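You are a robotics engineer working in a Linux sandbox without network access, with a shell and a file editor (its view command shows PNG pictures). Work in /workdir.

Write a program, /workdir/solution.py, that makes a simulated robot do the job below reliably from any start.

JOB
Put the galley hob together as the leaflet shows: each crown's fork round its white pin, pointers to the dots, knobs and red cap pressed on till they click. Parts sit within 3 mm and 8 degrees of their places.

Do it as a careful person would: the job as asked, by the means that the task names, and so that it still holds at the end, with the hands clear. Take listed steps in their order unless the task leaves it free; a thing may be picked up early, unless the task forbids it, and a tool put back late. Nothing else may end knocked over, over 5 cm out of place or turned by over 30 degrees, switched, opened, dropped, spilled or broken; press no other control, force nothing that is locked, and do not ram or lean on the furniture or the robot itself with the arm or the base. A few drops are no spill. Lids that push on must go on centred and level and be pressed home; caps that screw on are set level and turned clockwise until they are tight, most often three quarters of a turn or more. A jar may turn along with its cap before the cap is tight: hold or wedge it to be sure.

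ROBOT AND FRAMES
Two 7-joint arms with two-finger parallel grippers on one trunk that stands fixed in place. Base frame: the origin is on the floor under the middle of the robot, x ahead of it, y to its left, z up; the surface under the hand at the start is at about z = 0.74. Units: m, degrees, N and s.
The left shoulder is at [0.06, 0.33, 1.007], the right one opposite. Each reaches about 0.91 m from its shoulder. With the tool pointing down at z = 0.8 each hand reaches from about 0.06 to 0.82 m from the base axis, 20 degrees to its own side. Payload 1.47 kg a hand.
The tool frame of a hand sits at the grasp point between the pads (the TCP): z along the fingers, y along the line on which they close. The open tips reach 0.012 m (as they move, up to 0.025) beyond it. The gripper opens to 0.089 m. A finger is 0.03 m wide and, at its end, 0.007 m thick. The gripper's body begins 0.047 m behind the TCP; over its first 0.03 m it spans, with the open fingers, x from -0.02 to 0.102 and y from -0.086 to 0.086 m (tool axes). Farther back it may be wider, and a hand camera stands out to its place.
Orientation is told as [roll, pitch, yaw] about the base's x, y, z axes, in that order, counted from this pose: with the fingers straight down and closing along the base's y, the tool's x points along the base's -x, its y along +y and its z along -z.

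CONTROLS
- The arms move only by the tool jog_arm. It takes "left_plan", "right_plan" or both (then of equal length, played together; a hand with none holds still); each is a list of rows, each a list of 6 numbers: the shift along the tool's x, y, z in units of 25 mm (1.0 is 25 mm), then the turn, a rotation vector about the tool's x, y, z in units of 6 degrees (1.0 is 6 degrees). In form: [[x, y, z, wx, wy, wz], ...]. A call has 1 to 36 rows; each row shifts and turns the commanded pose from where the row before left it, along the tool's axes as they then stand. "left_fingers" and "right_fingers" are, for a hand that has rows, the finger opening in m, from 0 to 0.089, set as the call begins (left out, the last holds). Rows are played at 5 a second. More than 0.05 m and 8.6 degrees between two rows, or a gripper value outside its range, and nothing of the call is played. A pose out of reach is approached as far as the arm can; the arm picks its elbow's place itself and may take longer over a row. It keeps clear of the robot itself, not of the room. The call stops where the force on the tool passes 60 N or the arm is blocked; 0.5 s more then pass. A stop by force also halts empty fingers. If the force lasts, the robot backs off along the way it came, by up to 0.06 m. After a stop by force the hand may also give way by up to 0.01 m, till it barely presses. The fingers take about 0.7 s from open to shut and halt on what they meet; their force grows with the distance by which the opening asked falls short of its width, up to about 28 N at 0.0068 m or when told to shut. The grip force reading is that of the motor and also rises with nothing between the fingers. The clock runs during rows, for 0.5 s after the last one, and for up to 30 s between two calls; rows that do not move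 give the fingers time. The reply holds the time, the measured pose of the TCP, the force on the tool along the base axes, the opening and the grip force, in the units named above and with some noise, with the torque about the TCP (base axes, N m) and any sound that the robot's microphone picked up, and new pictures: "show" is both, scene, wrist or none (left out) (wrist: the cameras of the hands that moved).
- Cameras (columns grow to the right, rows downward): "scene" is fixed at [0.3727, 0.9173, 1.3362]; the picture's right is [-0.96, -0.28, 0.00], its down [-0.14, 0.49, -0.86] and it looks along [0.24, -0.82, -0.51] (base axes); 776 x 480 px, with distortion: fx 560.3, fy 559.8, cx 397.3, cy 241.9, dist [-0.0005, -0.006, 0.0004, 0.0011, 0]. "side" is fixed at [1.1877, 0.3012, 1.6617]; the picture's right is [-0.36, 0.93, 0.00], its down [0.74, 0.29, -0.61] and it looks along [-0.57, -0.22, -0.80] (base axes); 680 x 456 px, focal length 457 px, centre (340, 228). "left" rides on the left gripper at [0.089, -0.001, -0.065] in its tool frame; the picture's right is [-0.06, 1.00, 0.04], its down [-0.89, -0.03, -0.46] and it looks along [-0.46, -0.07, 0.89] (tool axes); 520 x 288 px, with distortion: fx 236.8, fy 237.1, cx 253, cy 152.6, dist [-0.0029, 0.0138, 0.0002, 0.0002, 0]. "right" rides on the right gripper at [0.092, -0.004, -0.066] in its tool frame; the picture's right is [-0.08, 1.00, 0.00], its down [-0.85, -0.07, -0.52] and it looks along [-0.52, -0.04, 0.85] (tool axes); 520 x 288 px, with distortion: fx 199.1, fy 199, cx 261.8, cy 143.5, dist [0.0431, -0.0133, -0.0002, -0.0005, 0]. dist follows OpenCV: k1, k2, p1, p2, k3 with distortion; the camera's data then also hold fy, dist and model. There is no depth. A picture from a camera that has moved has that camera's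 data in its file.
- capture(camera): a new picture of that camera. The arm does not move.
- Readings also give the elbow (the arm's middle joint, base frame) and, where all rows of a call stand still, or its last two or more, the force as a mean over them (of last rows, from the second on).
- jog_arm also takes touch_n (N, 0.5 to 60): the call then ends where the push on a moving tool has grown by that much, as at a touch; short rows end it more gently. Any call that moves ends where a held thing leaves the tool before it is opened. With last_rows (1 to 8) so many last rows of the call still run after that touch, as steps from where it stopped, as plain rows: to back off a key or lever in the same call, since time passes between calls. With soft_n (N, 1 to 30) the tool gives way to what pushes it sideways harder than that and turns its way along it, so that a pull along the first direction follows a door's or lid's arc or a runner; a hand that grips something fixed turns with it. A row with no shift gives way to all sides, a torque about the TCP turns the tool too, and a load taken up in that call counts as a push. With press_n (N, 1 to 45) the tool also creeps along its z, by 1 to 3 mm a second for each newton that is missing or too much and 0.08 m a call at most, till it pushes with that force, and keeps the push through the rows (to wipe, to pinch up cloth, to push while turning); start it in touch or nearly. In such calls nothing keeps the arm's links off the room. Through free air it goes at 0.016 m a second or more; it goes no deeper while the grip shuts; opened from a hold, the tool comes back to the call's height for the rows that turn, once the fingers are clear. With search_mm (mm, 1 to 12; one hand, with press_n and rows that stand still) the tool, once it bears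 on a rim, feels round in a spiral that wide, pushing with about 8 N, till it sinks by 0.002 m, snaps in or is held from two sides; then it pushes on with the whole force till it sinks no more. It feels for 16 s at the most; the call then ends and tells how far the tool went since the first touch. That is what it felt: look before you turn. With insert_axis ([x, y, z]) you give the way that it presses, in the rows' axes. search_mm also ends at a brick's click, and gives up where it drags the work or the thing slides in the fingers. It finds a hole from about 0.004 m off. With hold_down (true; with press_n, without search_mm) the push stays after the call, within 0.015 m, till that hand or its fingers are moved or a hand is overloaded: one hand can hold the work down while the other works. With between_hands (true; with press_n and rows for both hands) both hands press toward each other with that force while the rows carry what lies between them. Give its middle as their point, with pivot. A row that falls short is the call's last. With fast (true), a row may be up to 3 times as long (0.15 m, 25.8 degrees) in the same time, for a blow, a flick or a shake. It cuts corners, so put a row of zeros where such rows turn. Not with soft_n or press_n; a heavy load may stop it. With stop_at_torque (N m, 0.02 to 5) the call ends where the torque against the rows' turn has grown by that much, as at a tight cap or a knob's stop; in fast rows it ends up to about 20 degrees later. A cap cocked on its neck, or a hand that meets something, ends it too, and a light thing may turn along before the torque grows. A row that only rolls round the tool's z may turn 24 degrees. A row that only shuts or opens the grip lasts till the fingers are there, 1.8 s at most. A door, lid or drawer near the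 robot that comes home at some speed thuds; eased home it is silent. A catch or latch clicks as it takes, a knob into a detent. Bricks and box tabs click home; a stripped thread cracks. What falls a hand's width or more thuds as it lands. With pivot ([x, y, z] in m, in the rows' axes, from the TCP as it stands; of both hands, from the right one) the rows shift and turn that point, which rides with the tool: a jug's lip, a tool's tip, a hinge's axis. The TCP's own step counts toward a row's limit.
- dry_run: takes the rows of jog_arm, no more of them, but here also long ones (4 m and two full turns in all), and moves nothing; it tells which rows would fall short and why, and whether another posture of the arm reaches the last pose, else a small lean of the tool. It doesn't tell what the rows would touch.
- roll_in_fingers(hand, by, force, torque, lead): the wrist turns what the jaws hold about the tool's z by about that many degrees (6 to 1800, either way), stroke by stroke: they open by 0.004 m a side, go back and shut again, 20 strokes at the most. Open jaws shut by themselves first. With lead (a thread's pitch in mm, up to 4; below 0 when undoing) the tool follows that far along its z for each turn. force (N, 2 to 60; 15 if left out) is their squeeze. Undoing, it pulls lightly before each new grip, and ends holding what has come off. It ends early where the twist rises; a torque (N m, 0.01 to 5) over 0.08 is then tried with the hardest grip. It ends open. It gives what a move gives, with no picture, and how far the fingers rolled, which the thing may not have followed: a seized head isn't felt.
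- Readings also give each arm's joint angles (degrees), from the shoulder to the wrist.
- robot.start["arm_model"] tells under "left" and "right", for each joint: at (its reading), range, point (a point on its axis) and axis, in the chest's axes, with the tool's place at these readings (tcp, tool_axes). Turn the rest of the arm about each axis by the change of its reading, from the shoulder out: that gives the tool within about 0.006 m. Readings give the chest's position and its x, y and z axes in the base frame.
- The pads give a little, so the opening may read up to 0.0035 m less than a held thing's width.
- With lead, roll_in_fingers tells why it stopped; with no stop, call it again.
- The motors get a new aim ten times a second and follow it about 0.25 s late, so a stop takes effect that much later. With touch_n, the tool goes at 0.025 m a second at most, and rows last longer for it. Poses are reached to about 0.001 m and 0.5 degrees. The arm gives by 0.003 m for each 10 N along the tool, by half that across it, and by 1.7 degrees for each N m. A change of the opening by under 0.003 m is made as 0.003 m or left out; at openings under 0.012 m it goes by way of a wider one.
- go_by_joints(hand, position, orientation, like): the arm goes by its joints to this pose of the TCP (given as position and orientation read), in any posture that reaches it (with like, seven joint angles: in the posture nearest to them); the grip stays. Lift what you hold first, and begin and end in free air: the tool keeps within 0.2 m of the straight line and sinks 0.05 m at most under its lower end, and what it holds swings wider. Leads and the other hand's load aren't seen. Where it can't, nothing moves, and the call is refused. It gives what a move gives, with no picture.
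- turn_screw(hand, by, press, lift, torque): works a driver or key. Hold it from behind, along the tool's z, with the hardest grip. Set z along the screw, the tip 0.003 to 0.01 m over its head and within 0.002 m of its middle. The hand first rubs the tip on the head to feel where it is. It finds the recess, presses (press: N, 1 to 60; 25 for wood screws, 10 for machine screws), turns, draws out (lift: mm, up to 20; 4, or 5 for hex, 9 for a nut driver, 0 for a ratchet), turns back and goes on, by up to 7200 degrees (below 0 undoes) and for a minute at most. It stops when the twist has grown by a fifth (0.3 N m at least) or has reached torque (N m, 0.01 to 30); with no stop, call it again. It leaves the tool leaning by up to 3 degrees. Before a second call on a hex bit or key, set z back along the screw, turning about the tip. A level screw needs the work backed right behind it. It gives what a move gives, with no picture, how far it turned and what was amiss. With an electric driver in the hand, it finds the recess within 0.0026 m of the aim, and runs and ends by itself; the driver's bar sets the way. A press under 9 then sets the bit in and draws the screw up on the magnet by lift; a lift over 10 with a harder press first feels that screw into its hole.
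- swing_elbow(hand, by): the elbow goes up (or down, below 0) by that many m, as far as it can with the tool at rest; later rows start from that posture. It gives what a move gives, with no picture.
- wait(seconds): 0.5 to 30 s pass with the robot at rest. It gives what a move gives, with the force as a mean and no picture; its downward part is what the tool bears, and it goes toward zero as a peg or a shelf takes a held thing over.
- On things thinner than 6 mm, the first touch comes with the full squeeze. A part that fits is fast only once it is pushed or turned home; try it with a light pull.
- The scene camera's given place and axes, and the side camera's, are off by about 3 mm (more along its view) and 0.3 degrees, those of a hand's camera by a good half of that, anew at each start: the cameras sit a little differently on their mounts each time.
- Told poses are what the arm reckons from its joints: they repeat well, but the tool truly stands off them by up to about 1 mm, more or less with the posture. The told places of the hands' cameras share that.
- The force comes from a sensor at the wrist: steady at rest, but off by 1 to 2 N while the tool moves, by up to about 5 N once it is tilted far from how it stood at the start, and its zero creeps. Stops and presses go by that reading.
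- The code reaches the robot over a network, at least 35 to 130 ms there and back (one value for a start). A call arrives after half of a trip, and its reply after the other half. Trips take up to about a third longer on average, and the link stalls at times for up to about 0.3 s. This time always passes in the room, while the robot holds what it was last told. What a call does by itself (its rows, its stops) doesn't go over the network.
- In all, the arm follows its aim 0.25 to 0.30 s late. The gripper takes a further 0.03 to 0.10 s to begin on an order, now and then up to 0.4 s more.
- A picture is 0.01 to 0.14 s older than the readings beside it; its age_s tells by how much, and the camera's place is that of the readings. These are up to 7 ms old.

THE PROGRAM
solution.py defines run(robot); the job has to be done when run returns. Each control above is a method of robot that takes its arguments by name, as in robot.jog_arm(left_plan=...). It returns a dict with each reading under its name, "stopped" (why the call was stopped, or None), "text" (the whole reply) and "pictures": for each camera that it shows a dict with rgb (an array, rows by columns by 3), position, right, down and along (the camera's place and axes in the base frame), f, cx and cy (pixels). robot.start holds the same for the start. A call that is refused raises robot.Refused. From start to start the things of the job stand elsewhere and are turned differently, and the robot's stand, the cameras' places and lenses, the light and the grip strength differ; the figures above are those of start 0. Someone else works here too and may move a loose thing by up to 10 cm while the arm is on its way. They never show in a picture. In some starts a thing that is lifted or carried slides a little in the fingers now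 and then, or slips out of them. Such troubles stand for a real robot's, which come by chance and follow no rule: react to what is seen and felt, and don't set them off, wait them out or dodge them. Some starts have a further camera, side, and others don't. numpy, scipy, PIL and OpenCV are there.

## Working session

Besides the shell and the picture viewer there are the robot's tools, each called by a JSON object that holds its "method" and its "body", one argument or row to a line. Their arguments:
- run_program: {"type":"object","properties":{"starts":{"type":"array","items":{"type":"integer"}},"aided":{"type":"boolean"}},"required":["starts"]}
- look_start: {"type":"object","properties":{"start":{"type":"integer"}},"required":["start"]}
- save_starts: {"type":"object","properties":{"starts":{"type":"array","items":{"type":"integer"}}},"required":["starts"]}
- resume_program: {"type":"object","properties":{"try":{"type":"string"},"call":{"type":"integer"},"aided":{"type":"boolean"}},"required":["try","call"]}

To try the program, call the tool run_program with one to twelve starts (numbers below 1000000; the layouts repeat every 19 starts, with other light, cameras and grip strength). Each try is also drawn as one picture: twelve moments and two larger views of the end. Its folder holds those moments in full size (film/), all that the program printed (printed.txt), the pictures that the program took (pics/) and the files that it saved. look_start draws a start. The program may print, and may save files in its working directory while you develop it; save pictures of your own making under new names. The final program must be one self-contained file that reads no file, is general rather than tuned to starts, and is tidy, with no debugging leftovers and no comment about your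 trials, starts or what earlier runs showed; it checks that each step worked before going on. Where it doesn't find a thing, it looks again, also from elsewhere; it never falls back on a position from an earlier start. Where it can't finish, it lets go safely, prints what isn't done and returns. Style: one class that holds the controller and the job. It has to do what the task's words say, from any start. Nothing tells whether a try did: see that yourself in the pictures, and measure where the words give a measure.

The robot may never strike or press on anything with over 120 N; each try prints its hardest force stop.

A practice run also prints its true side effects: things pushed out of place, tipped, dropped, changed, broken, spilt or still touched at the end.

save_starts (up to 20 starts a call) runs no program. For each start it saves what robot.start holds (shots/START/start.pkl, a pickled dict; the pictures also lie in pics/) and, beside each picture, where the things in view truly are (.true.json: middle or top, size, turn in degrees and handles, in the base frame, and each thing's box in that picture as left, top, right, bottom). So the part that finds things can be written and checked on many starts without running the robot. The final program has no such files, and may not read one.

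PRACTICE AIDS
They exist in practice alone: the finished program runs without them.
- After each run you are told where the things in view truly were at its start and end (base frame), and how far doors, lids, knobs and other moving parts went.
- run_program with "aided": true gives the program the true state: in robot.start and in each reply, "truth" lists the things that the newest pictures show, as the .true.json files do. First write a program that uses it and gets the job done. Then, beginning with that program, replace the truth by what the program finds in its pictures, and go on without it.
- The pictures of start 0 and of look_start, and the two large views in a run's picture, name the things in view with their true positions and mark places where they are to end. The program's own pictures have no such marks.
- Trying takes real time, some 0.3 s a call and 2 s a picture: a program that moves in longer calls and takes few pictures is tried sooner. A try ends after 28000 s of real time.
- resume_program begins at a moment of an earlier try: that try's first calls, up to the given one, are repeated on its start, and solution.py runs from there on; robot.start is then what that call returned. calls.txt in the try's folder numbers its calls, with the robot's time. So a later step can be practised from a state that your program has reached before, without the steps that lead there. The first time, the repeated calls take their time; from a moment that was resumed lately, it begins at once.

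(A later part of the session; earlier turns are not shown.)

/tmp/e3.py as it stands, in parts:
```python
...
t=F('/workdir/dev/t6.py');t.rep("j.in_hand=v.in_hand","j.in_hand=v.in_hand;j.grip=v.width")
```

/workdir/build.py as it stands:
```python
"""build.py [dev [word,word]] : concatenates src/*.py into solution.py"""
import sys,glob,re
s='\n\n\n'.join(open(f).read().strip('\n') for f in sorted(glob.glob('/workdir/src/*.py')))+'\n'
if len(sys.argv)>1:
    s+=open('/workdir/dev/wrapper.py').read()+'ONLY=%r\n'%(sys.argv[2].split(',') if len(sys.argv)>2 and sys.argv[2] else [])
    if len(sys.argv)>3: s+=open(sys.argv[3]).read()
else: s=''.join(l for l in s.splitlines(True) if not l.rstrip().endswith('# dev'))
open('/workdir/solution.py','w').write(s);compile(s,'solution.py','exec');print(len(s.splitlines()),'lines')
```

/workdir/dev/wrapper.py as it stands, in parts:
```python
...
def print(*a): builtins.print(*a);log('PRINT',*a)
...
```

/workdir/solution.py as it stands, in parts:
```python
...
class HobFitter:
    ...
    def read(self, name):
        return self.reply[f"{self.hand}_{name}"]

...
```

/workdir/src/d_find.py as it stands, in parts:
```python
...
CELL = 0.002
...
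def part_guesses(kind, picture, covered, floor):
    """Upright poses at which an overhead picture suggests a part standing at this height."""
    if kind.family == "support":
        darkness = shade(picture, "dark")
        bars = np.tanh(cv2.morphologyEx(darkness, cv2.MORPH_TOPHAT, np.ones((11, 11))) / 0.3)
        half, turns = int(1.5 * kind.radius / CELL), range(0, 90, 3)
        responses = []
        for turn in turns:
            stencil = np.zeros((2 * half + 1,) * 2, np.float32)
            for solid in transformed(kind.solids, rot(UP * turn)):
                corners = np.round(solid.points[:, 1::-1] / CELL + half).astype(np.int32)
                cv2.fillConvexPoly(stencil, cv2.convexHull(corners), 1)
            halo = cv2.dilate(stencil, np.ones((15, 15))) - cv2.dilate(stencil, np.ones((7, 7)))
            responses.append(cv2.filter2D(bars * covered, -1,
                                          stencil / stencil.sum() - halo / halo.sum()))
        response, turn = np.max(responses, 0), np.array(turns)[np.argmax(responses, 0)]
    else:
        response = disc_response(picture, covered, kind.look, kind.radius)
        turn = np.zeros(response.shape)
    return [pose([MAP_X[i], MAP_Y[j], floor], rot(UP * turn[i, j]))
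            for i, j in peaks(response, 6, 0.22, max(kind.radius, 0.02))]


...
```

```bash
cd /workdir && tail -n +401 src/f_job.py
```

```text
    def nearest_hand(self, frame):
        return min(SIDE, key=lambda hand: (length(frame[:3, 3] - SHOULDER[hand])
                                           - 0.05 * (hand == self.hand)))

    def measure_held(self, view):
        """Updates the held part's pose in the fingers."""
        kind, tool = self.held.kind, self.tool
        centre = pose(apply(inverse(self.in_hand), UP * tip_reach(self.grip) * 0.75))

        def placed(by):
            return nudged(self.in_hand @ centre, by) @ inverse(centre)

        def tried(start, spread, reaches, handicap):
            by = start + fit([view], kind.solids,
                             lambda view, by: inverse(view.camera) @ tool @ placed(start + by),
                             spread, reaches)
            return agreement([view], kind.solids, tool @ placed(by), 1.3)[0] - handicap, by

        downward = np.r_[-tool[2, :3], 0, 0, 0]
        results = [tried(0 * downward, [0.7, 0.7, 0.7, 0.3, 1, 1], [3, 2, 2], 0)]
        results += [tried(slide * downward, [0.7, 0.7, 1.5, 0.3, 1, 1], [4, 3, 2, 2], 0.08)
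                    for slide in (2.5, 5, 7.5)]
        results += [tried(np.eye(6)[4] * pivot, [1.5, 0.7, 1.5, 1.5, 6, 3], [8, 5, 3, 2, 2], 0.15)
                    for pivot in (-24, -12, 0, 12, 24)]
        score, by = max(results, key=lambda result: result[0])
        log("  in hand", results[0][0], score, by)  # dev
        if score < 0.25:
            raise RuntimeError("it has turned in the fingers")
        self.in_hand = placed(by)
        self.held.frame = tool @ self.in_hand
        log("    held", truth_error(self, kind, self.held.frame))  # dev

    def is_seated(self, part, views):
        frame = part.frame
        if apart(frame, self.hob @ part.seat) > 0.03:
            return False
        offset = inverse(self.follow_hob(views) @ part.seat) @ frame
        part.frame = frame
        turn = wrap(bearing(offset[:3, 0]), part.kind.symmetry) if part.kind.symmetry else 0
        log("  SEATED?", part.label, offset[:3, 3] / MM, tilt(offset), turn)  # dev
        return (length(offset[:2, 3]) < 0.0028 and abs(offset[2, 3]) < 0.004 and tilt(offset) < 5
                and abs(turn) < 6)

    # ---------------------------------------------------------------------------- planning

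    def obstacles(self, but=None):
        if not self.hobs:
            return []
        return [(self.hob_solids, self.hob), (self.furniture, self.hob)] + [
            (part.kind.solids, part.frame) for part in self.located() if part is not but]

    def exposure(self, points):
        """How deep points reach into the space beside and behind the kit, where things stand."""
        if not self.hobs:
            return 0.0
        x, y, z = apply(inverse(self.hob), points).T
        return np.max(np.maximum(np.abs(y) - 0.45, x - 0.17), initial=0.0, where=z < 0.09)

    def grasp_cost(self, hand, tool, width, obstacles):
        """How awkward a grasp is: infinite if it is out of reach or the hand has no room."""
        cost = strain(hand, tool) if tool[2, 2] < -0.1 else np.inf
        if cost == np.inf:
            return cost
        opening = round(width + 0.016, 3)
        points = apply(tool, hand_points(opening) + UP * (tip_reach(width) - tip_reach(opening)))
        gap = clearance(points, obstacles, 0.006)
        if gap < 0.001:
            return np.inf
        failures = sum(apart(tool, failed) < 0.015 and length(tool - failed) < 0.3
                       for failed in self.failed_grasps)
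        return (cost + 400 * (0.006 - gap) + 4 * tool[2, 1] ** 2 + 3 * failures
                + (self.exposure(points) / 0.03) ** 2)

    def plan(self, part):
        """The best next transfer of a part."""
        best = self.plan_seating(part)
        if best.cost > 12:
            best = self.plan_righting(part) or best
        log("  plan", part.label, best.hand, best.grasp, best.final, best.place, best.cost)  # dev
        if best.cost == np.inf:
            raise RuntimeError("no grasp of it is within reach")
        return best

    def plan_seating(self, part):
        """A transfer straight to the seat, or to a lay-by from which the seat can be reached."""
        kind, obstacles, options = part.kind, self.obstacles(part), []
        stances = list(product(kind.holds, LEANS))
        spins = [i for i, turn in enumerate(TURNS) if turn % (kind.symmetry or 1) == 0]

        def costs_at(frame, seating=False):
            """Per hand, the costs by turn and stance of holding the part at a pose."""
            table = {hand: np.full((len(TURNS), len(stances)), np.inf) for hand in SIDE}
            for (i, turn), (j, (hold, lean)) in product(enumerate(TURNS), enumerate(stances)):
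                if (turn in hold.turns and (turn in hold.seating or not seating)
                        and not fouls_fork(kind, hold, lean, turn)):
                    tool, slant = frame @ grasp(hold, lean, turn), abs(lean) / 20
                    for hand in SIDE:
                        table[hand][i, j] = (self.grasp_cost(hand, tool, hold.width, obstacles)
                                             + min(slant, slant ** 2))
            return table

        def offer(puts, place, spin, remaining):
            for hand in SIDE:
                costs = picks[hand] + np.roll(puts[hand], -spin, 0)
                i, j = np.unravel_index(np.argmin(costs), costs.shape)
                options.append(Transfer(costs[i, j] + remaining + 0.3 * (hand != self.hand), hand,
                                        grasp(*stances[j], TURNS[i]), stances[j][0].width, 0.0035,
                                        place @ pose(axes=rot(UP * TURNS[spin])), not remaining))

        picks, seats = costs_at(part.frame), costs_at(self.hob @ part.seat, seating=True)
        for spin in spins:
            offer(seats, part.seat, spin, 0)
        detour = np.min([*picks.values()]) + np.min([*seats.values()]) + REGRASP_COST
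        for layby in self.free_laybys(part) if min(o.cost for o in options) > detour else ():
            rests = costs_at(self.hob @ layby)
            for spin in range(len(TURNS)):
                onward = min((np.roll(rests[hand], -spin, 0) + np.roll(seats[hand], -last, 0)).min()
                             for hand, last in product(SIDE, spins))
                offer(rests, layby, spin, REGRASP_COST + onward)
        return min(options, key=lambda option: option.cost)

    def plan_righting(self, part):
        """A transfer of a tumbled part to a lay-by, where it lands as upright as can be.

        It may first be fetched onto the hob as it lies, since the hand has more room there.
        """
        kind, obstacles, laybys = part.kind, self.obstacles(part), self.free_laybys(part)
        options, best, tipping = [], None, bearing([kind.height / 2, kind.radius])
        for (tool, width, doubt), hand in product(pinches(kind, part.frame), SIDE):
            cost = (self.grasp_cost(hand, tool, width, obstacles) + doubt + (hand != self.hand)
                    + (leaning(tool) / 40) ** 3)
            pinch = inverse(part.frame) @ tool
            for lean in PINCH_LEANS if cost < np.inf else ():
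                landing = pose(axes=tool_axes(0, lean)) @ inverse(pinch)
                landing = shifted(landing, -np.r_[middle(kind, landing)[:2], lowest(kind, landing)])
                outcome = (4 * tilt(landing) / tipping) ** 2
                if abs(tilt(landing) - tilt(part.frame)) < 3 and self.is_beside_hob(part):
                    outcome = min(outcome, 18)
                options.append(Transfer(cost + abs(lean / 40) ** 3 + outcome, hand, pinch, width,
                                        0.3 * width, landing, False))
        for option in sorted(options, key=lambda option: option.cost):
            if best and option.cost > best.cost - 1:
                break
            for layby, turn in product(laybys, TURNS):
                place = layby @ pose(axes=rot(UP * turn)) @ option.place
                tool = shifted(self.hob @ place @ option.grasp, UP * 0.005)
                cost = (option.cost + self.grasp_cost(option.hand, tool, option.width, obstacles)
                        + 15 * length(layby[:3, 3]) + np.random.uniform(0, 0.5))
                if cost < (best.cost if best else np.inf):
                    best = option._replace(cost=cost, place=place)
        return best

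    def free_laybys(self, part):
        ring = lathe([(part.kind.radius / MM + 10, 8), (10, 8)]).points
        places = [pose(np.array(layby) * MM * self.scale) for layby in LAYBYS]
        return [place for place in places if part.kind.family != "support"
                and clearance(apply(self.hob @ place, ring), self.obstacles(part)) > 0.004]

    # ---------------------------------------------------------------------------- handling

    def backed_off(self, tool, distance):
        """The tool drawn upward along the faces of its pads."""
        return shifted(tool, unit(UP - tool[:3, 1] * tool[2, 1]) * distance)

    def pick(self, part, plan, views):
        """Takes a last look at a part from just above, grips it and lifts it a little."""
        kind = part.kind
        self.travel(self.backed_off(part.frame @ plan.grasp, 0.04), plan.width + 0.016, look=True)
        last = self.showing(part, [self.view()])
        seen = fit_pose(last, kind.solids, part.frame, [3, 3, 0.3, 0.3, 0.3, 2], [5, 3, 2])
        score, count = agreement(last, kind.solids, seen)
        log("  last look", (seen - part.frame)[:3, 3] / MM, score, count)  # dev
        if count > 30 and (score < 0.35 or apart(seen, part.frame) > 0.003):
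            raise RuntimeError("it has been moved")
        part.frame = fit_pose(self.showing(part, views) + last * 2, kind.solids, part.frame,
                              [1] * 6, [2, 1.5])
        log("  joint", truth_error(self, kind, part.frame))  # dev
        goal = part.frame @ plan.grasp
        if not self.move(goal, step=0.004, touch_n=5):
            if apart(self.tool, goal) > 0.004:
                raise RuntimeError("the fingers met something on the way to it")
            self.move(self.backed_off(self.tool, 0.001))
        self.jog([STILL], opening=0)
        self.grip = self.read("gripper_width") + 0.001
        log("  gripped", (self.read("gripper_width") - plan.width) / MM, self.read("contact_force"))  # dev
        if abs(self.grip - plan.width) > plan.slack:
            self.jog([STILL], opening=plan.width + 0.016)
            raise RuntimeError("the fingers did not close on it")
        self.held, self.in_hand = part, inverse(self.tool) @ part.frame
        self.in_hand[1, 3] = inverse(plan.grasp)[1, 3]
        before, free = self.read("contact_force")[2], shifted(self.tool, self.way_out(part))
        if (not self.move(free, self.backed_off(free, 0.018), step=0.003, touch_n=7)
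                and self.read("contact_force")[2] < min(before, 0) - 5):
            self.release()
            raise RuntimeError("it is held fast")

    def way_out(self, part):
        """The least shift that frees a part from under the hob's edge or a pan support."""
        shifts = [UP * 0.002 + level(turn) * distance
                  for distance, turn in product(np.arange(0, 0.021, 0.004), TURNS)]
        eaves = [(other.kind.solids, other.frame) for other in self.located()
                 if other.kind.family == "support" and other is not part]
        if self.is_beside_hob(part):
            eaves += self.hob_top
        points = corners(part.kind, part.frame)
        return max(shifts, key=lambda by: clearance(points + by, eaves, 0.001) - 0.1 * length(by))

    def lower(self, goal, height):
        """Goes down from a height above a goal until the held part rests."""
        waypoints = [shifted(goal, UP * height), shifted(goal, -UP * 0.008)]
        for first, force in enumerate((3, 5)):
            self.move(*waypoints[first:], step=0.001, touch_n=force)
            log("  touched", (self.tool - goal)[:3, 3] / MM, self.read("contact_force"), truth_error(self, self.held.kind, goal @ self.in_hand))  # dev
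            if self.has_reached(goal):
                break

    def has_reached(self, goal):
        return self.tool[2, 3] < goal[2, 3] + 0.003

    def set_down(self, goal):
        self.travel(shifted(goal, UP * 0.018))
        self.lower(goal, 0.018)
        self.release()

    def seat(self, part, place):
        """Carries the held part to its seat, measures it in the fingers and feels it in."""
        entry = part.kind.travel + 0.002
        hover = UP * (entry + 0.012)
        goal = self.hob @ place @ inverse(self.in_hand)
        self.travel(shifted(goal, hover), look=True)
        for attempt in range(6):
            view, expected = self.view(), goal
            self.measure_held(view)
            goal = self.follow_hob([view]) @ place @ inverse(self.in_hand)
            change = inverse(expected) @ goal
            if attempt % 2 or length(change[:3, 3]) < 0.003 and length(rotvec(change)) < 3:
                self.move(shifted(goal, UP * entry), step=0.004, touch_n=6)
                self.lower(goal, entry)
                for feeling in ({}, {"search_mm": 3}):
                    if self.has_reached(goal):
                        return
                    self.push(8, -UP, **feeling)
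                    self.push(1, -UP)
                    log("  searched", feeling, (self.tool - goal)[:3, 3] / MM, self.read("contact_force"), truth_error(self, part.kind, goal @ self.in_hand))  # dev
                if self.has_reached(goal):
                    return
                self.move(shifted(self.aim, UP * 0.012), step=0.006)
            self.move(shifted(goal, hover), step=0.008, look=True)
        raise RuntimeError("it did not go into its seat")

    def push(self, force, direction, **options):
        axis = unit(direction) @ self.tool[:3, :3]
        self.jog([STILL] * 8, press_n=force, insert_axis=axis.tolist(), **options)

    def push_until_click(self):
        """Presses down harder and harder until the click is heard or the part slides in the grip.

        The arm bends outward under load and would shove the hob away, so the push is slanted
        against that, by as much as the force on the tool shows to be needed.
        """
        start = self.tool
        direction = 0.3 * level(bearing(SHOULDER[self.hand] - start[:3, 3])) - UP
        for force in (12, 26, 36, 45):
            if self.clicked or self.held and start[2, 3] - self.tool[2, 3] > 0.002:
                break
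            self.push(force, direction)
            reaction = np.array(self.read("contact_force"))
            log("  pressed", force, self.clicked, (self.tool - start)[:3, 3] / MM, reaction, direction)  # dev
            self.push(1, direction)
            direction[:2] += np.clip(0.55 * reaction[:2] / force, -0.15, 0.15)

    def press_home(self, part):
        """Presses on the top of a knob or the red cap with the fingertips together."""
        top = apply(part.frame, UP * part.kind.height)
        points, obstacles = hand_points(0.0), self.obstacles(part)
        tools = [pose(top, tool_axes(turn, lean)) @ pose(-UP * tip_reach(0))
                 for lean, turn in product((0, 4, 8), TURNS)]
        tool = min(tools, key=lambda tool: strain(self.hand, tool) + leaning(tool) / 2
                   - 200 * clearance(apply(tool, points), obstacles, 0.01))
        self.travel(shifted(tool, UP * 0.015), 0)
        self.move(shifted(tool, -UP * 0.005), step=0.002, touch_n=4)
        log("  on top", (self.tool - tool)[:3, 3] / MM)  # dev
        self.push_until_click()
        self.move(shifted(self.tool, UP * 0.02))
        part.pressed = True

    def release(self):
        part, self.held = self.held, None
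        part.frame = self.tool @ self.in_hand
        self.jog([STILL], opening=self.read("gripper_width") + 0.012)
        self.move(self.backed_off(self.aim, 0.035), step=0.012)

    # ------------------------------------------------------------------------- the sequence

    def advance(self, part):
        """Measures a part and, unless it is seated, moves it a stage on."""
        if self.hob_lost:
            self.find_kit()
        if not part.lost and apart(part.frame, self.hob @ part.seat) > 0.02:
            with suppress(RuntimeError):
                self.use(self.plan(part).hand)
        views = not part.lost and self.measure(part) or self.search(part)
        snaps = part.kind.family in ("knob", "button")
        if self.is_seated(part, views) or self.clicked:
            part.done = not snaps or self.clicked or part.pressed
            part.frame = self.hob @ part.seat
            if not part.done:
                self.press_home(part)
            return
        plan = self.plan(part)
        if plan.hand != self.hand:
            self.use(plan.hand)
            return
        self.failed_grasps.append(part.frame @ plan.grasp)
        self.pick(part, plan, views)
        origin, part.pressed, self.sounds = part.frame @ inverse(self.in_hand), False, ""
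        try:
            if plan.final:
                self.seat(part, plan.place)
                if snaps:
                    self.push_until_click()
                self.release()
            else:
                self.set_down(self.hob @ plan.place @ inverse(self.in_hand))
            self.failed_grasps.pop()
        finally:
            if self.held:
                self.set_down(origin)

    def fit_part(self, part):
        """Works on a part until it is seen in its seat. False if the tries run out."""
        self.sounds, self.failed_grasps, tries = "", [], 0
        if skip(part): return True  # dev
        while not part.done and tries < TRIES_PER_PART:
            try:
                self.advance(part)
            except (RuntimeError, self.robot.Refused) as setback:
                print(f"{part.label}: {setback}")
                part.lost = True
                self.let_go()
            tries += 4 if part.frame is None else 1
        return part.done

    def let_go(self):
        """Puts down whatever is held, where it is, and raises the hand."""
        with suppress(RuntimeError, self.robot.Refused):
            if self.held:
                self.move(shifted(self.tool, -UP * 0.2), step=0.004, touch_n=4)
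                self.release()
        self.move(self.raised())

    def inspect(self):
        """Looks the hob over once more, and reopens the steps whose parts have left their seats."""
        self.use(self.nearest_hand(self.hob))
        views = self.look_round(self.hob[:3, 3], 0.3)
        self.follow_hob(views)
        for part in self.parts:
            if part.kind.family != "crown":
                solids = part.kind.solids
                seen = fit_pose(views, solids, self.hob @ part.seat, [1] * 6, [2, 1.5])
                score, count = agreement(views, solids, seen)
                log("  inspect", part.label, score, count, apart(seen, self.hob @ part.seat) / MM)  # dev
                part.done = score > FAINT_MATCH or count < 30

    def run(self):
        try:
            for self.hand in SIDE:
                self.park()
            if all(map(self.fit_part, self.parts)):
                with suppress(RuntimeError, self.robot.Refused):
                    self.inspect()
                all(map(self.fit_part, self.parts))
        finally:
            self.let_go()
            self.park()
            missing = [part.label for part in self.parts if not part.done]
            print("Not fitted: " + ", ".join(missing) if missing else "The hob is put together.")


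def run(robot):
    HobFitter(robot).run()
```

```bash
cd /workdir && python3 - <<'E'
import re
p='src/d_find.py'; s=open(p).read()
s=s.replace("""                corners = np.round(solid.points[:, 1::-1] / CELL + half).astype(np.int32)
                cv2.fillConvexPoly(stencil, cv2.convexHull(corners), 1)""","""                cells = np.round(solid.points[:, 1::-1] / CELL + half).astype(np.int32)
                cv2.fillConvexPoly(stencil, cv2.convexHull(cells), 1)""")
open(p,'w').write(s)
E
python3 build.py && python3 - <<'E'
import ast,collections,builtins,symtable
src=open('/workdir/solution.py').read(); t=ast.parse(src)
loads=collections.Counter(n.id for n in ast.walk(t) if isinstance(n,ast.Name) and isinstance(n.ctx,ast.Load))
attrs=collections.Counter(n.attr for n in ast.walk(t) if isinstance(n,ast.Attribute) and isinstance(n.ctx,ast.Load))
top=symtable.symtable(src,'s','exec')
names={s.get_name() for s in top.get_symbols() if s.is_assigned() or s.is_imported()}
print('unused globals',[n for n in names if not loads[n]])
for c in t.body:
    if isinstance(c,ast.ClassDef):
        print('unused methods',[f.name for f in c.body if isinstance(f,ast.FunctionDef) and not attrs[f.name]])
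def walk(tb):
    for s in tb.get_symbols():
        if s.is_global() and s.get_name() not in names and not hasattr(builtins,s.get_name()): print('undefined',tb.get_name(),s.get_name())
    for c in tb.get_children(): walk(c)
walk(top)
for f in ast.walk(t):
    if isinstance(f,ast.FunctionDef):
        l={n.id for n in ast.walk(f) if isinstance(n,ast.Name) and isinstance(n.ctx,ast.Load)}
        st={n.id for n in ast.walk(f) if isinstance(n,ast.Name) and isinstance(n.ctx,ast.Store)}|{a.arg for a in f.args.args}
        u=st-l-{'_','self'}
        if u: print('unused local',f.name,u)
print('max line',max(map(len,src.splitlines())), 'dev' in src, 'truth' in src, 'open(' in src)
E
```

```text
1529 lines
unused globals []
unused methods ['__init__']
max line 100 False False False
```

{"method": "run_program", "body": {
  "starts": [110,111,112,113,114,115,116,117,118,128]
}}

```text
start 110: the program ran to its end; ended at 934 s after 292 calls; force stops 0; side effects: none; picture: runs/017_start110/film.png
truly, at the start (base frame, m): large burner crown middle [0.626, -0.196, 0.757], turned -108.0 degrees; large burner cap middle [0.611, -0.373, 0.753], turned 89.0 degrees; pan support middle [0.772, -0.248, 0.769], turned -4.0 degrees; small burner crown middle [0.607, 0.328, 0.757], turned -68.0 degrees; small burner cap middle [0.682, 0.498, 0.753], turned 148.0 degrees; pan support middle [0.755, 0.382, 0.769], turned 95.0 degrees; control knob middle [0.515, -0.217, 0.756], turned 93.0 degrees; control knob middle [0.542, 0.378, 0.758], turned -128.0 degrees; igniter cap middle [0.513, -0.382, 0.748], turned -12.0 degrees
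truly, at the end (base frame, m): large burner crown middle [0.719, 0.162, 0.799], turned -89.0 degrees; large burner cap middle [0.725, 0.163, 0.812], turned 167.0 degrees; pan support middle [0.732, -0.028, 0.81], turned 2.0 degrees; small burner crown middle [0.727, -0.028, 0.799], turned -89.0 degrees; small burner cap middle [0.732, -0.028, 0.812], turned -23.0 degrees; pan support middle [0.725, 0.162, 0.81], turned 92.0 degrees; control knob middle [0.603, -0.034, 0.802], turned -88.0 degrees; control knob middle [0.595, 0.157, 0.802], turned -88.0 degrees; igniter cap middle [0.599, 0.061, 0.798], turned -9.0 degrees; wood stain tin middle [0.622, 0.635, 0.799], turned 119.0 degrees
large cap: it slipped out of the fingers
large cap: it slipped out of the fingers
small cap: it slipped out of the fingers
The hob is put together.

start 111: the program ran to its end; ended at 753 s after 231 calls; force stops 0; side effects: none; picture: runs/017_start111/film.png
truly, at the start (base frame, m): large burner crown middle [0.626, -0.235, 0.757], turned -107.0 degrees; large burner cap middle [0.636, -0.344, 0.754], turned 3.0 degrees; pan support middle [0.776, -0.309, 0.769], turned 86.0 degrees; small burner crown middle [0.602, 0.282, 0.757], turned -67.0 degrees; small burner cap middle [0.602, 0.392, 0.754], turned 3.0 degrees; pan support middle [0.753, 0.369, 0.769], turned 169.0 degrees; control knob middle [0.536, -0.243, 0.758], turned 39.0 degrees; control knob middle [0.613, 0.438, 0.758], turned -164.0 degrees; igniter cap middle [0.569, -0.378, 0.754], turned 45.0 degrees; hob pan middle [0.69, 0.027, 0.778], turned -87.0 degrees; hob kit board middle [0.678, 0.026, 0.744], turned -87.0 degrees
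truly, at the end (base frame, m): large burner crown middle [0.712, 0.121, 0.798], turned -88.0 degrees; large burner cap middle [0.717, 0.121, 0.81], turned -171.0 degrees; pan support middle [0.725, -0.064, 0.809], turned 93.0 degrees; small burner crown middle [0.721, -0.064, 0.798], turned -87.0 degrees; small burner cap middle [0.726, -0.064, 0.81], turned 37.0 degrees; pan support middle [0.717, 0.121, 0.809], turned -177.0 degrees; control knob middle [0.601, -0.069, 0.8], turned -87.0 degrees; control knob middle [0.592, 0.115, 0.8], turned -87.0 degrees
truly, parts that move: brown return box inner wall turns from 90 (shut) to 0 (open) degrees: 0 at the start, 0 to 0 on the way, 0 at the end
The hob is put together.

start 112: the program ran to its end; ended at 803 s after 244 calls; force stops 0; side effects: none; picture: runs/017_start112/film.png
truly, at the start (base frame, m): large burner crown middle [0.513, 0.025, 0.761], turned -25.0 degrees; large burner cap middle [0.652, -0.275, 0.76], turned 3.0 degrees; pan support middle [0.789, -0.215, 0.778], turned 96.0 degrees; small burner crown middle [0.612, 0.321, 0.764], turned -67.0 degrees; small burner cap middle [0.611, 0.426, 0.76], turned 3.0 degrees; pan support middle [0.751, 0.404, 0.778], turned 4.0 degrees; control knob middle [0.519, -0.094, 0.762], turned -122.0 degrees; control knob middle [0.576, 0.472, 0.765], turned 88.0 degrees; igniter cap middle [0.687, -0.317, 0.761], turned -42.0 degrees; hob pan middle [0.703, 0.08, 0.788], turned -87.0 degrees; hob kit board middle [0.69, 0.079, 0.749], turned -87.0 degrees; wood stain tin middle [0.643, -0.495, 0.805], turned -63.0 degrees
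truly, at the end (base frame, m): large burner crown middle [0.725, 0.187, 0.81], turned -87.0 degrees; large burner cap middle [0.732, 0.187, 0.824], turned 67.0 degrees; pan support middle [0.743, -0.023, 0.823], turned 93.0 degrees; small burner crown middle [0.738, -0.023, 0.81], turned -85.0 degrees; small burner cap middle [0.744, -0.023, 0.824], turned 17.0 degrees; pan support middle [0.732, 0.186, 0.823], turned 3.0 degrees; control knob middle [0.601, -0.031, 0.813], turned -87.0 degrees; control knob middle [0.589, 0.179, 0.813], turned -87.0 degrees; igniter cap middle [0.595, 0.074, 0.809], turned -3.0 degrees; wood stain tin middle [0.643, -0.495, 0.805], turned -63.0 degrees
right pan support: it slipped out of the fingers
The hob is put together.

start 113: the program ran to its end; ended at 839 s after 247 calls; force stops 0; side effects: none; picture: runs/017_start113/film.png
truly, at the start (base frame, m): large burner crown middle [0.486, -0.376, 0.746], turned 95.0 degrees; large burner cap middle [0.6, -0.322, 0.744], turned 0.0 degrees; pan support middle [0.743, -0.292, 0.76], turned 99.0 degrees; small burner crown middle [0.596, 0.297, 0.748], turned -70.0 degrees; small burner cap middle [0.601, 0.406, 0.744], turned 0.0 degrees; pan support middle [0.752, 0.406, 0.757], turned -167.0 degrees; control knob middle [0.498, -0.261, 0.748], turned -26.0 degrees; control knob middle [0.533, 0.348, 0.748], turned -130.0 degrees; igniter cap middle [0.69, -0.405, 0.739], turned 163.0 degrees; hob pan middle [0.671, 0.042, 0.769], turned -90.0 degrees; hob kit board middle [0.659, 0.042, 0.734], turned -90.0 degrees
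truly, at the end (base frame, m): large burner crown middle [0.697, 0.137, 0.789], turned -93.0 degrees; large burner cap middle [0.703, 0.136, 0.802], turned 15.0 degrees; pan support middle [0.703, -0.052, 0.8], turned 90.0 degrees; small burner crown middle [0.697, -0.053, 0.789], turned -90.0 degrees; small burner cap middle [0.702, -0.053, 0.802], turned 28.0 degrees; pan support middle [0.703, 0.137, 0.8], turned 180.0 degrees; control knob middle [0.574, -0.052, 0.792], turned -90.0 degrees; control knob middle [0.574, 0.137, 0.792], turned -90.0 degrees; igniter cap middle [0.574, 0.042, 0.788], turned 172.0 degrees
left knob: it has been moved
The hob is put together.

start 114: the program ran to its end; ended at 883 s after 259 calls; force stops 0; side effects: none; picture: runs/017_start114/film.png
truly, at the start (base frame, m): large burner crown middle [0.604, -0.417, 0.753], turned 32.0 degrees; large burner cap middle [0.59, -0.337, 0.753], turned -5.0 degrees; pan support middle [0.738, -0.289, 0.769], turned 172.0 degrees; small burner crown middle [0.644, 0.298, 0.757], turned -75.0 degrees; small burner cap middle [0.776, 0.455, 0.753], turned 145.0 degrees; pan support middle [0.791, 0.326, 0.769], turned 74.0 degrees; control knob middle [0.465, -0.304, 0.752], turned -154.0 degrees; control knob middle [0.581, 0.45, 0.757], turned -163.0 degrees; igniter cap middle [0.516, -0.114, 0.754], turned 1.0 degrees; hob pan middle [0.694, 0.029, 0.778], turned -95.0 degrees
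truly, at the end (base frame, m): large burner crown middle [0.73, 0.121, 0.799], turned -95.0 degrees; large burner cap middle [0.735, 0.12, 0.811], turned 159.0 degrees; pan support middle [0.717, -0.069, 0.81], turned 175.0 degrees; small burner crown middle [0.712, -0.069, 0.799], turned -95.0 degrees; small burner cap middle [0.717, -0.069, 0.811], turned 91.0 degrees; pan support middle [0.735, 0.121, 0.81], turned 85.0 degrees; control knob middle [0.588, -0.057, 0.801], turned -95.0 degrees; control knob middle [0.606, 0.133, 0.801], turned -95.0 degrees; igniter cap middle [0.597, 0.038, 0.797], turned 83.0 degrees; wood stain tin middle [0.695, 0.598, 0.799], turned -55.0 degrees
large cap: it has been moved
right knob: no view of it is within reach
The hob is put together.

start 115: the program ran to its end; ended at 832 s after 268 calls; force stops 0; side effects: none; picture: runs/017_start115/film.png
truly, at the start (base frame, m): large burner crown middle [0.658, -0.291, 0.749], turned 23.0 degrees; large burner cap middle [0.553, -0.311, 0.739], turned -20.0 degrees; pan support middle [0.767, -0.16, 0.762], turned 94.0 degrees; small burner crown middle [0.607, 0.384, 0.749], turned -67.0 degrees; small burner cap middle [0.554, 0.562, 0.742], turned 108.0 degrees; pan support middle [0.763, 0.501, 0.759], turned -24.0 degrees; control knob middle [0.501, 0.075, 0.744], turned -83.0 degrees; control knob middle [0.545, 0.431, 0.75], turned -127.0 degrees; igniter cap middle [0.522, -0.107, 0.74], turned 173.0 degrees
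truly, at the end (base frame, m): large burner crown middle [0.715, 0.234, 0.793], turned -91.0 degrees; large burner cap middle [0.72, 0.234, 0.806], turned 19.0 degrees; pan support middle [0.73, 0.037, 0.804], turned 93.0 degrees; small burner crown middle [0.724, 0.036, 0.793], turned -88.0 degrees; small burner cap middle [0.73, 0.037, 0.806], turned -8.0 degrees; pan support middle [0.72, 0.234, 0.804], turned 3.0 degrees; control knob middle [0.596, 0.03, 0.795], turned -87.0 degrees; control knob middle [0.586, 0.227, 0.795], turned -87.0 degrees; igniter cap middle [0.591, 0.129, 0.791], turned 89.0 degrees; light bulb box middle [0.604, 0.72, 0.791], turned -40.0 degrees
large cap: it slipped out of the fingers
small cap: it slipped out of the fingers
The hob is put together.

start 116: the program ran to its end; ended at 1099 s after 345 calls; force stops 0; side effects: none; picture: runs/017_start116/film.png
truly, at the start (base frame, m): large burner crown middle [0.626, -0.24, 0.758], turned -104.0 degrees; large burner cap middle [0.694, -0.409, 0.753], turned -9.0 degrees; pan support middle [0.783, -0.299, 0.771], turned -82.0 degrees; small burner crown middle [0.57, 0.267, 0.758], turned -64.0 degrees; small burner cap middle [0.506, 0.413, 0.754], turned 115.0 degrees; pan support middle [0.724, 0.376, 0.771], turned 104.0 degrees; control knob middle [0.587, -0.389, 0.758], turned 40.0 degrees; control knob middle [0.501, 0.31, 0.758], turned -124.0 degrees; igniter cap middle [0.523, -0.158, 0.754], turned -114.0 degrees; hob pan middle [0.675, 0.022, 0.78], turned -84.0 degrees; hob kit board middle [0.662, 0.021, 0.744], turned -84.0 degrees
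truly, at the end (base frame, m): large burner crown middle [0.68, 0.123, 0.801], turned -83.0 degrees; large burner cap middle [0.686, 0.123, 0.814], turned 94.0 degrees; pan support middle [0.709, -0.072, 0.813], turned -83.0 degrees; small burner crown middle [0.705, -0.072, 0.801], turned -82.0 degrees; small burner cap middle [0.71, -0.072, 0.814], turned -14.0 degrees; pan support middle [0.686, 0.124, 0.813], turned 7.0 degrees; control knob middle [0.577, -0.088, 0.804], turned -83.0 degrees; control knob middle [0.553, 0.107, 0.804], turned -83.0 degrees; igniter cap middle [0.565, 0.01, 0.8], turned -102.0 degrees; light bulb box middle [0.6, -0.568, 0.8], turned 15.0 degrees
truly, parts that move: brown return box inner wall turns from 90 (shut) to 0 (open) degrees: 0 at the start, 0 to 0 on the way, 0 at the end
large crown: it slipped out of the fingers
left pan support: it slipped out of the fingers
left knob: it did not go into its seat
The hob is put together.

start 117: the program ran to its end; ended at 837 s after 272 calls; force stops 0; side effects: none; picture: runs/017_start117/film.png
truly, at the start (base frame, m): large burner crown middle [0.573, -0.372, 0.761], turned -117.0 degrees; large burner cap middle [0.565, -0.483, 0.757], turned -7.0 degrees; pan support middle [0.724, -0.439, 0.772], turned 173.0 degrees; small burner crown middle [0.636, 0.146, 0.761], turned -77.0 degrees; small burner cap middle [0.625, 0.3, 0.757], turned 114.0 degrees; pan support middle [0.811, 0.218, 0.772], turned -13.0 degrees; control knob middle [0.466, -0.346, 0.759], turned 60.0 degrees; control knob middle [0.58, 0.205, 0.761], turned -137.0 degrees; igniter cap middle [0.476, -0.42, 0.757], turned -116.0 degrees; hob pan middle [0.679, -0.122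, 0.781], turned -97.0 degrees; hob kit board middle [0.667, -0.121, 0.747], turned -97.0 degrees
truly, at the end (base frame, m): large burner crown middle [0.716, -0.034, 0.801], turned -97.0 degrees; large burner cap middle [0.721, -0.035, 0.813], turned -44.0 degrees; pan support middle [0.724, -0.439, 0.772], turned 173.0 degrees; small burner crown middle [0.694, -0.216, 0.801], turned -97.0 degrees; small burner cap middle [0.699, -0.216, 0.813], turned 160.0 degrees; pan support middle [0.811, 0.218, 0.772], turned -13.0 degrees; control knob middle [0.466, -0.346, 0.759], turned 60.0 degrees; control knob middle [0.58, 0.205, 0.761], turned -137.0 degrees; igniter cap middle [0.476, -0.42, 0.757], turned -116.0 degrees
large crown: it has been moved
small cap: it slipped out of the fingers
small cap: it slipped out of the fingers
left pan support: no grasp of it is within reach
left pan support: no grasp of it is within reach
left pan support: no grasp of it is within reach
left pan support: no grasp of it is within reach
left pan support: no grasp of it is within reach
left pan support: no grasp of it is within reach
left pan support: no grasp of it is within reach
left pan support: no grasp of it is within reach
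left pan support: no grasp of it is within reach
left pan support: no grasp of it is within reach
left pan support: no grasp of it is within reach
left pan support: no grasp of it is within reach
left pan support: no grasp of it is within reach
left pan support: no grasp of it is within reach
left pan support: no grasp of it is within reach
left pan support: no grasp of it is within reach
Not fitted: left pan support, right pan support, left knob, right knob, red cap

start 118: the program ran to its end; ended at 740 s after 227 calls; force stops 0; side effects: none; picture: runs/017_start118/film.png
truly, at the start (base frame, m): large burner crown middle [0.5, -0.318, 0.756], turned 10.0 degrees; large burner cap middle [0.59, -0.283, 0.752], turned -5.0 degrees; pan support middle [0.744, -0.247, 0.767], turned -99.0 degrees; small burner crown middle [0.635, 0.344, 0.756], turned -75.0 degrees; small burner cap middle [0.698, 0.505, 0.752], turned -69.0 degrees; pan support middle [0.803, 0.442, 0.765], turned -95.0 degrees; control knob middle [0.526, -0.218, 0.756], turned -55.0 degrees; control knob middle [0.61, 0.478, 0.756], turned 134.0 degrees; igniter cap middle [0.604, -0.344, 0.753], turned -4.0 degrees; hob pan middle [0.691, 0.079, 0.776], turned -95.0 degrees; hob kit board middle [0.679, 0.08, 0.742], turned -95.0 degrees
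truly, at the end (base frame, m): large burner crown middle [0.724, 0.167, 0.796], turned -95.0 degrees; large burner cap middle [0.729, 0.167, 0.808], turned -165.0 degrees; pan support middle [0.714, -0.013, 0.806], turned -95.0 degrees; small burner crown middle [0.708, -0.013, 0.796], turned -94.0 degrees; small burner cap middle [0.713, -0.013, 0.808], turned -114.0 degrees; pan support middle [0.728, 0.167, 0.806], turned 175.0 degrees; control knob middle [0.591, -0.003, 0.798], turned -94.0 degrees; control knob middle [0.606, 0.177, 0.798], turned -94.0 degrees; igniter cap middle [0.599, 0.087, 0.794], turned -174.0 degrees; light bulb box middle [0.65, 0.654, 0.799], turned 158.0 degrees
The hob is put together.

start 128: the program ran to its end; ended at 851 s after 261 calls; force stops 0; side effects: none; picture: runs/017_start128/film.png
truly, at the start (base frame, m): large burner crown middle [0.608, 0.032, 0.767], turned -103.0 degrees; large burner cap middle [0.677, -0.151, 0.757], turned -122.0 degrees; pan support middle [0.758, -0.004, 0.78], turned 100.0 degrees; small burner crown middle [0.444, 0.348, 0.762], turned -21.0 degrees; small burner cap middle [0.541, 0.629, 0.763], turned 7.0 degrees; pan support middle [0.692, 0.653, 0.777], turned -10.0 degrees; control knob middle [0.487, 0.141, 0.766], turned 162.0 degrees; control knob middle [0.495, 0.67, 0.767], turned -10.0 degrees; igniter cap middle [0.599, -0.154, 0.758], turned 177.0 degrees; hob pan middle [0.654, 0.287, 0.789], turned -83.0 degrees; hob kit board middle [0.642, 0.286, 0.752], turned -83.0 degrees; wood stain tin middle [0.582, -0.306, 0.808], turned 128.0 degrees
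truly, at the end (base frame, m): large burner crown middle [0.669, 0.39, 0.811], turned -83.0 degrees; large burner cap middle [0.675, 0.391, 0.824], turned -30.0 degrees; pan support middle [0.699, 0.192, 0.823], turned 97.0 degrees; small burner crown middle [0.694, 0.191, 0.811], turned -83.0 degrees; small burner cap middle [0.699, 0.191, 0.824], turned 52.0 degrees; pan support middle [0.676, 0.391, 0.823], turned 7.0 degrees; control knob middle [0.564, 0.175, 0.813], turned -83.0 degrees; control knob middle [0.54, 0.374, 0.813], turned -83.0 degrees; igniter cap middle [0.552, 0.275, 0.809], turned -176.0 degrees; wood stain tin middle [0.582, -0.306, 0.808], turned 128.0 degrees
The hob is put together.
```

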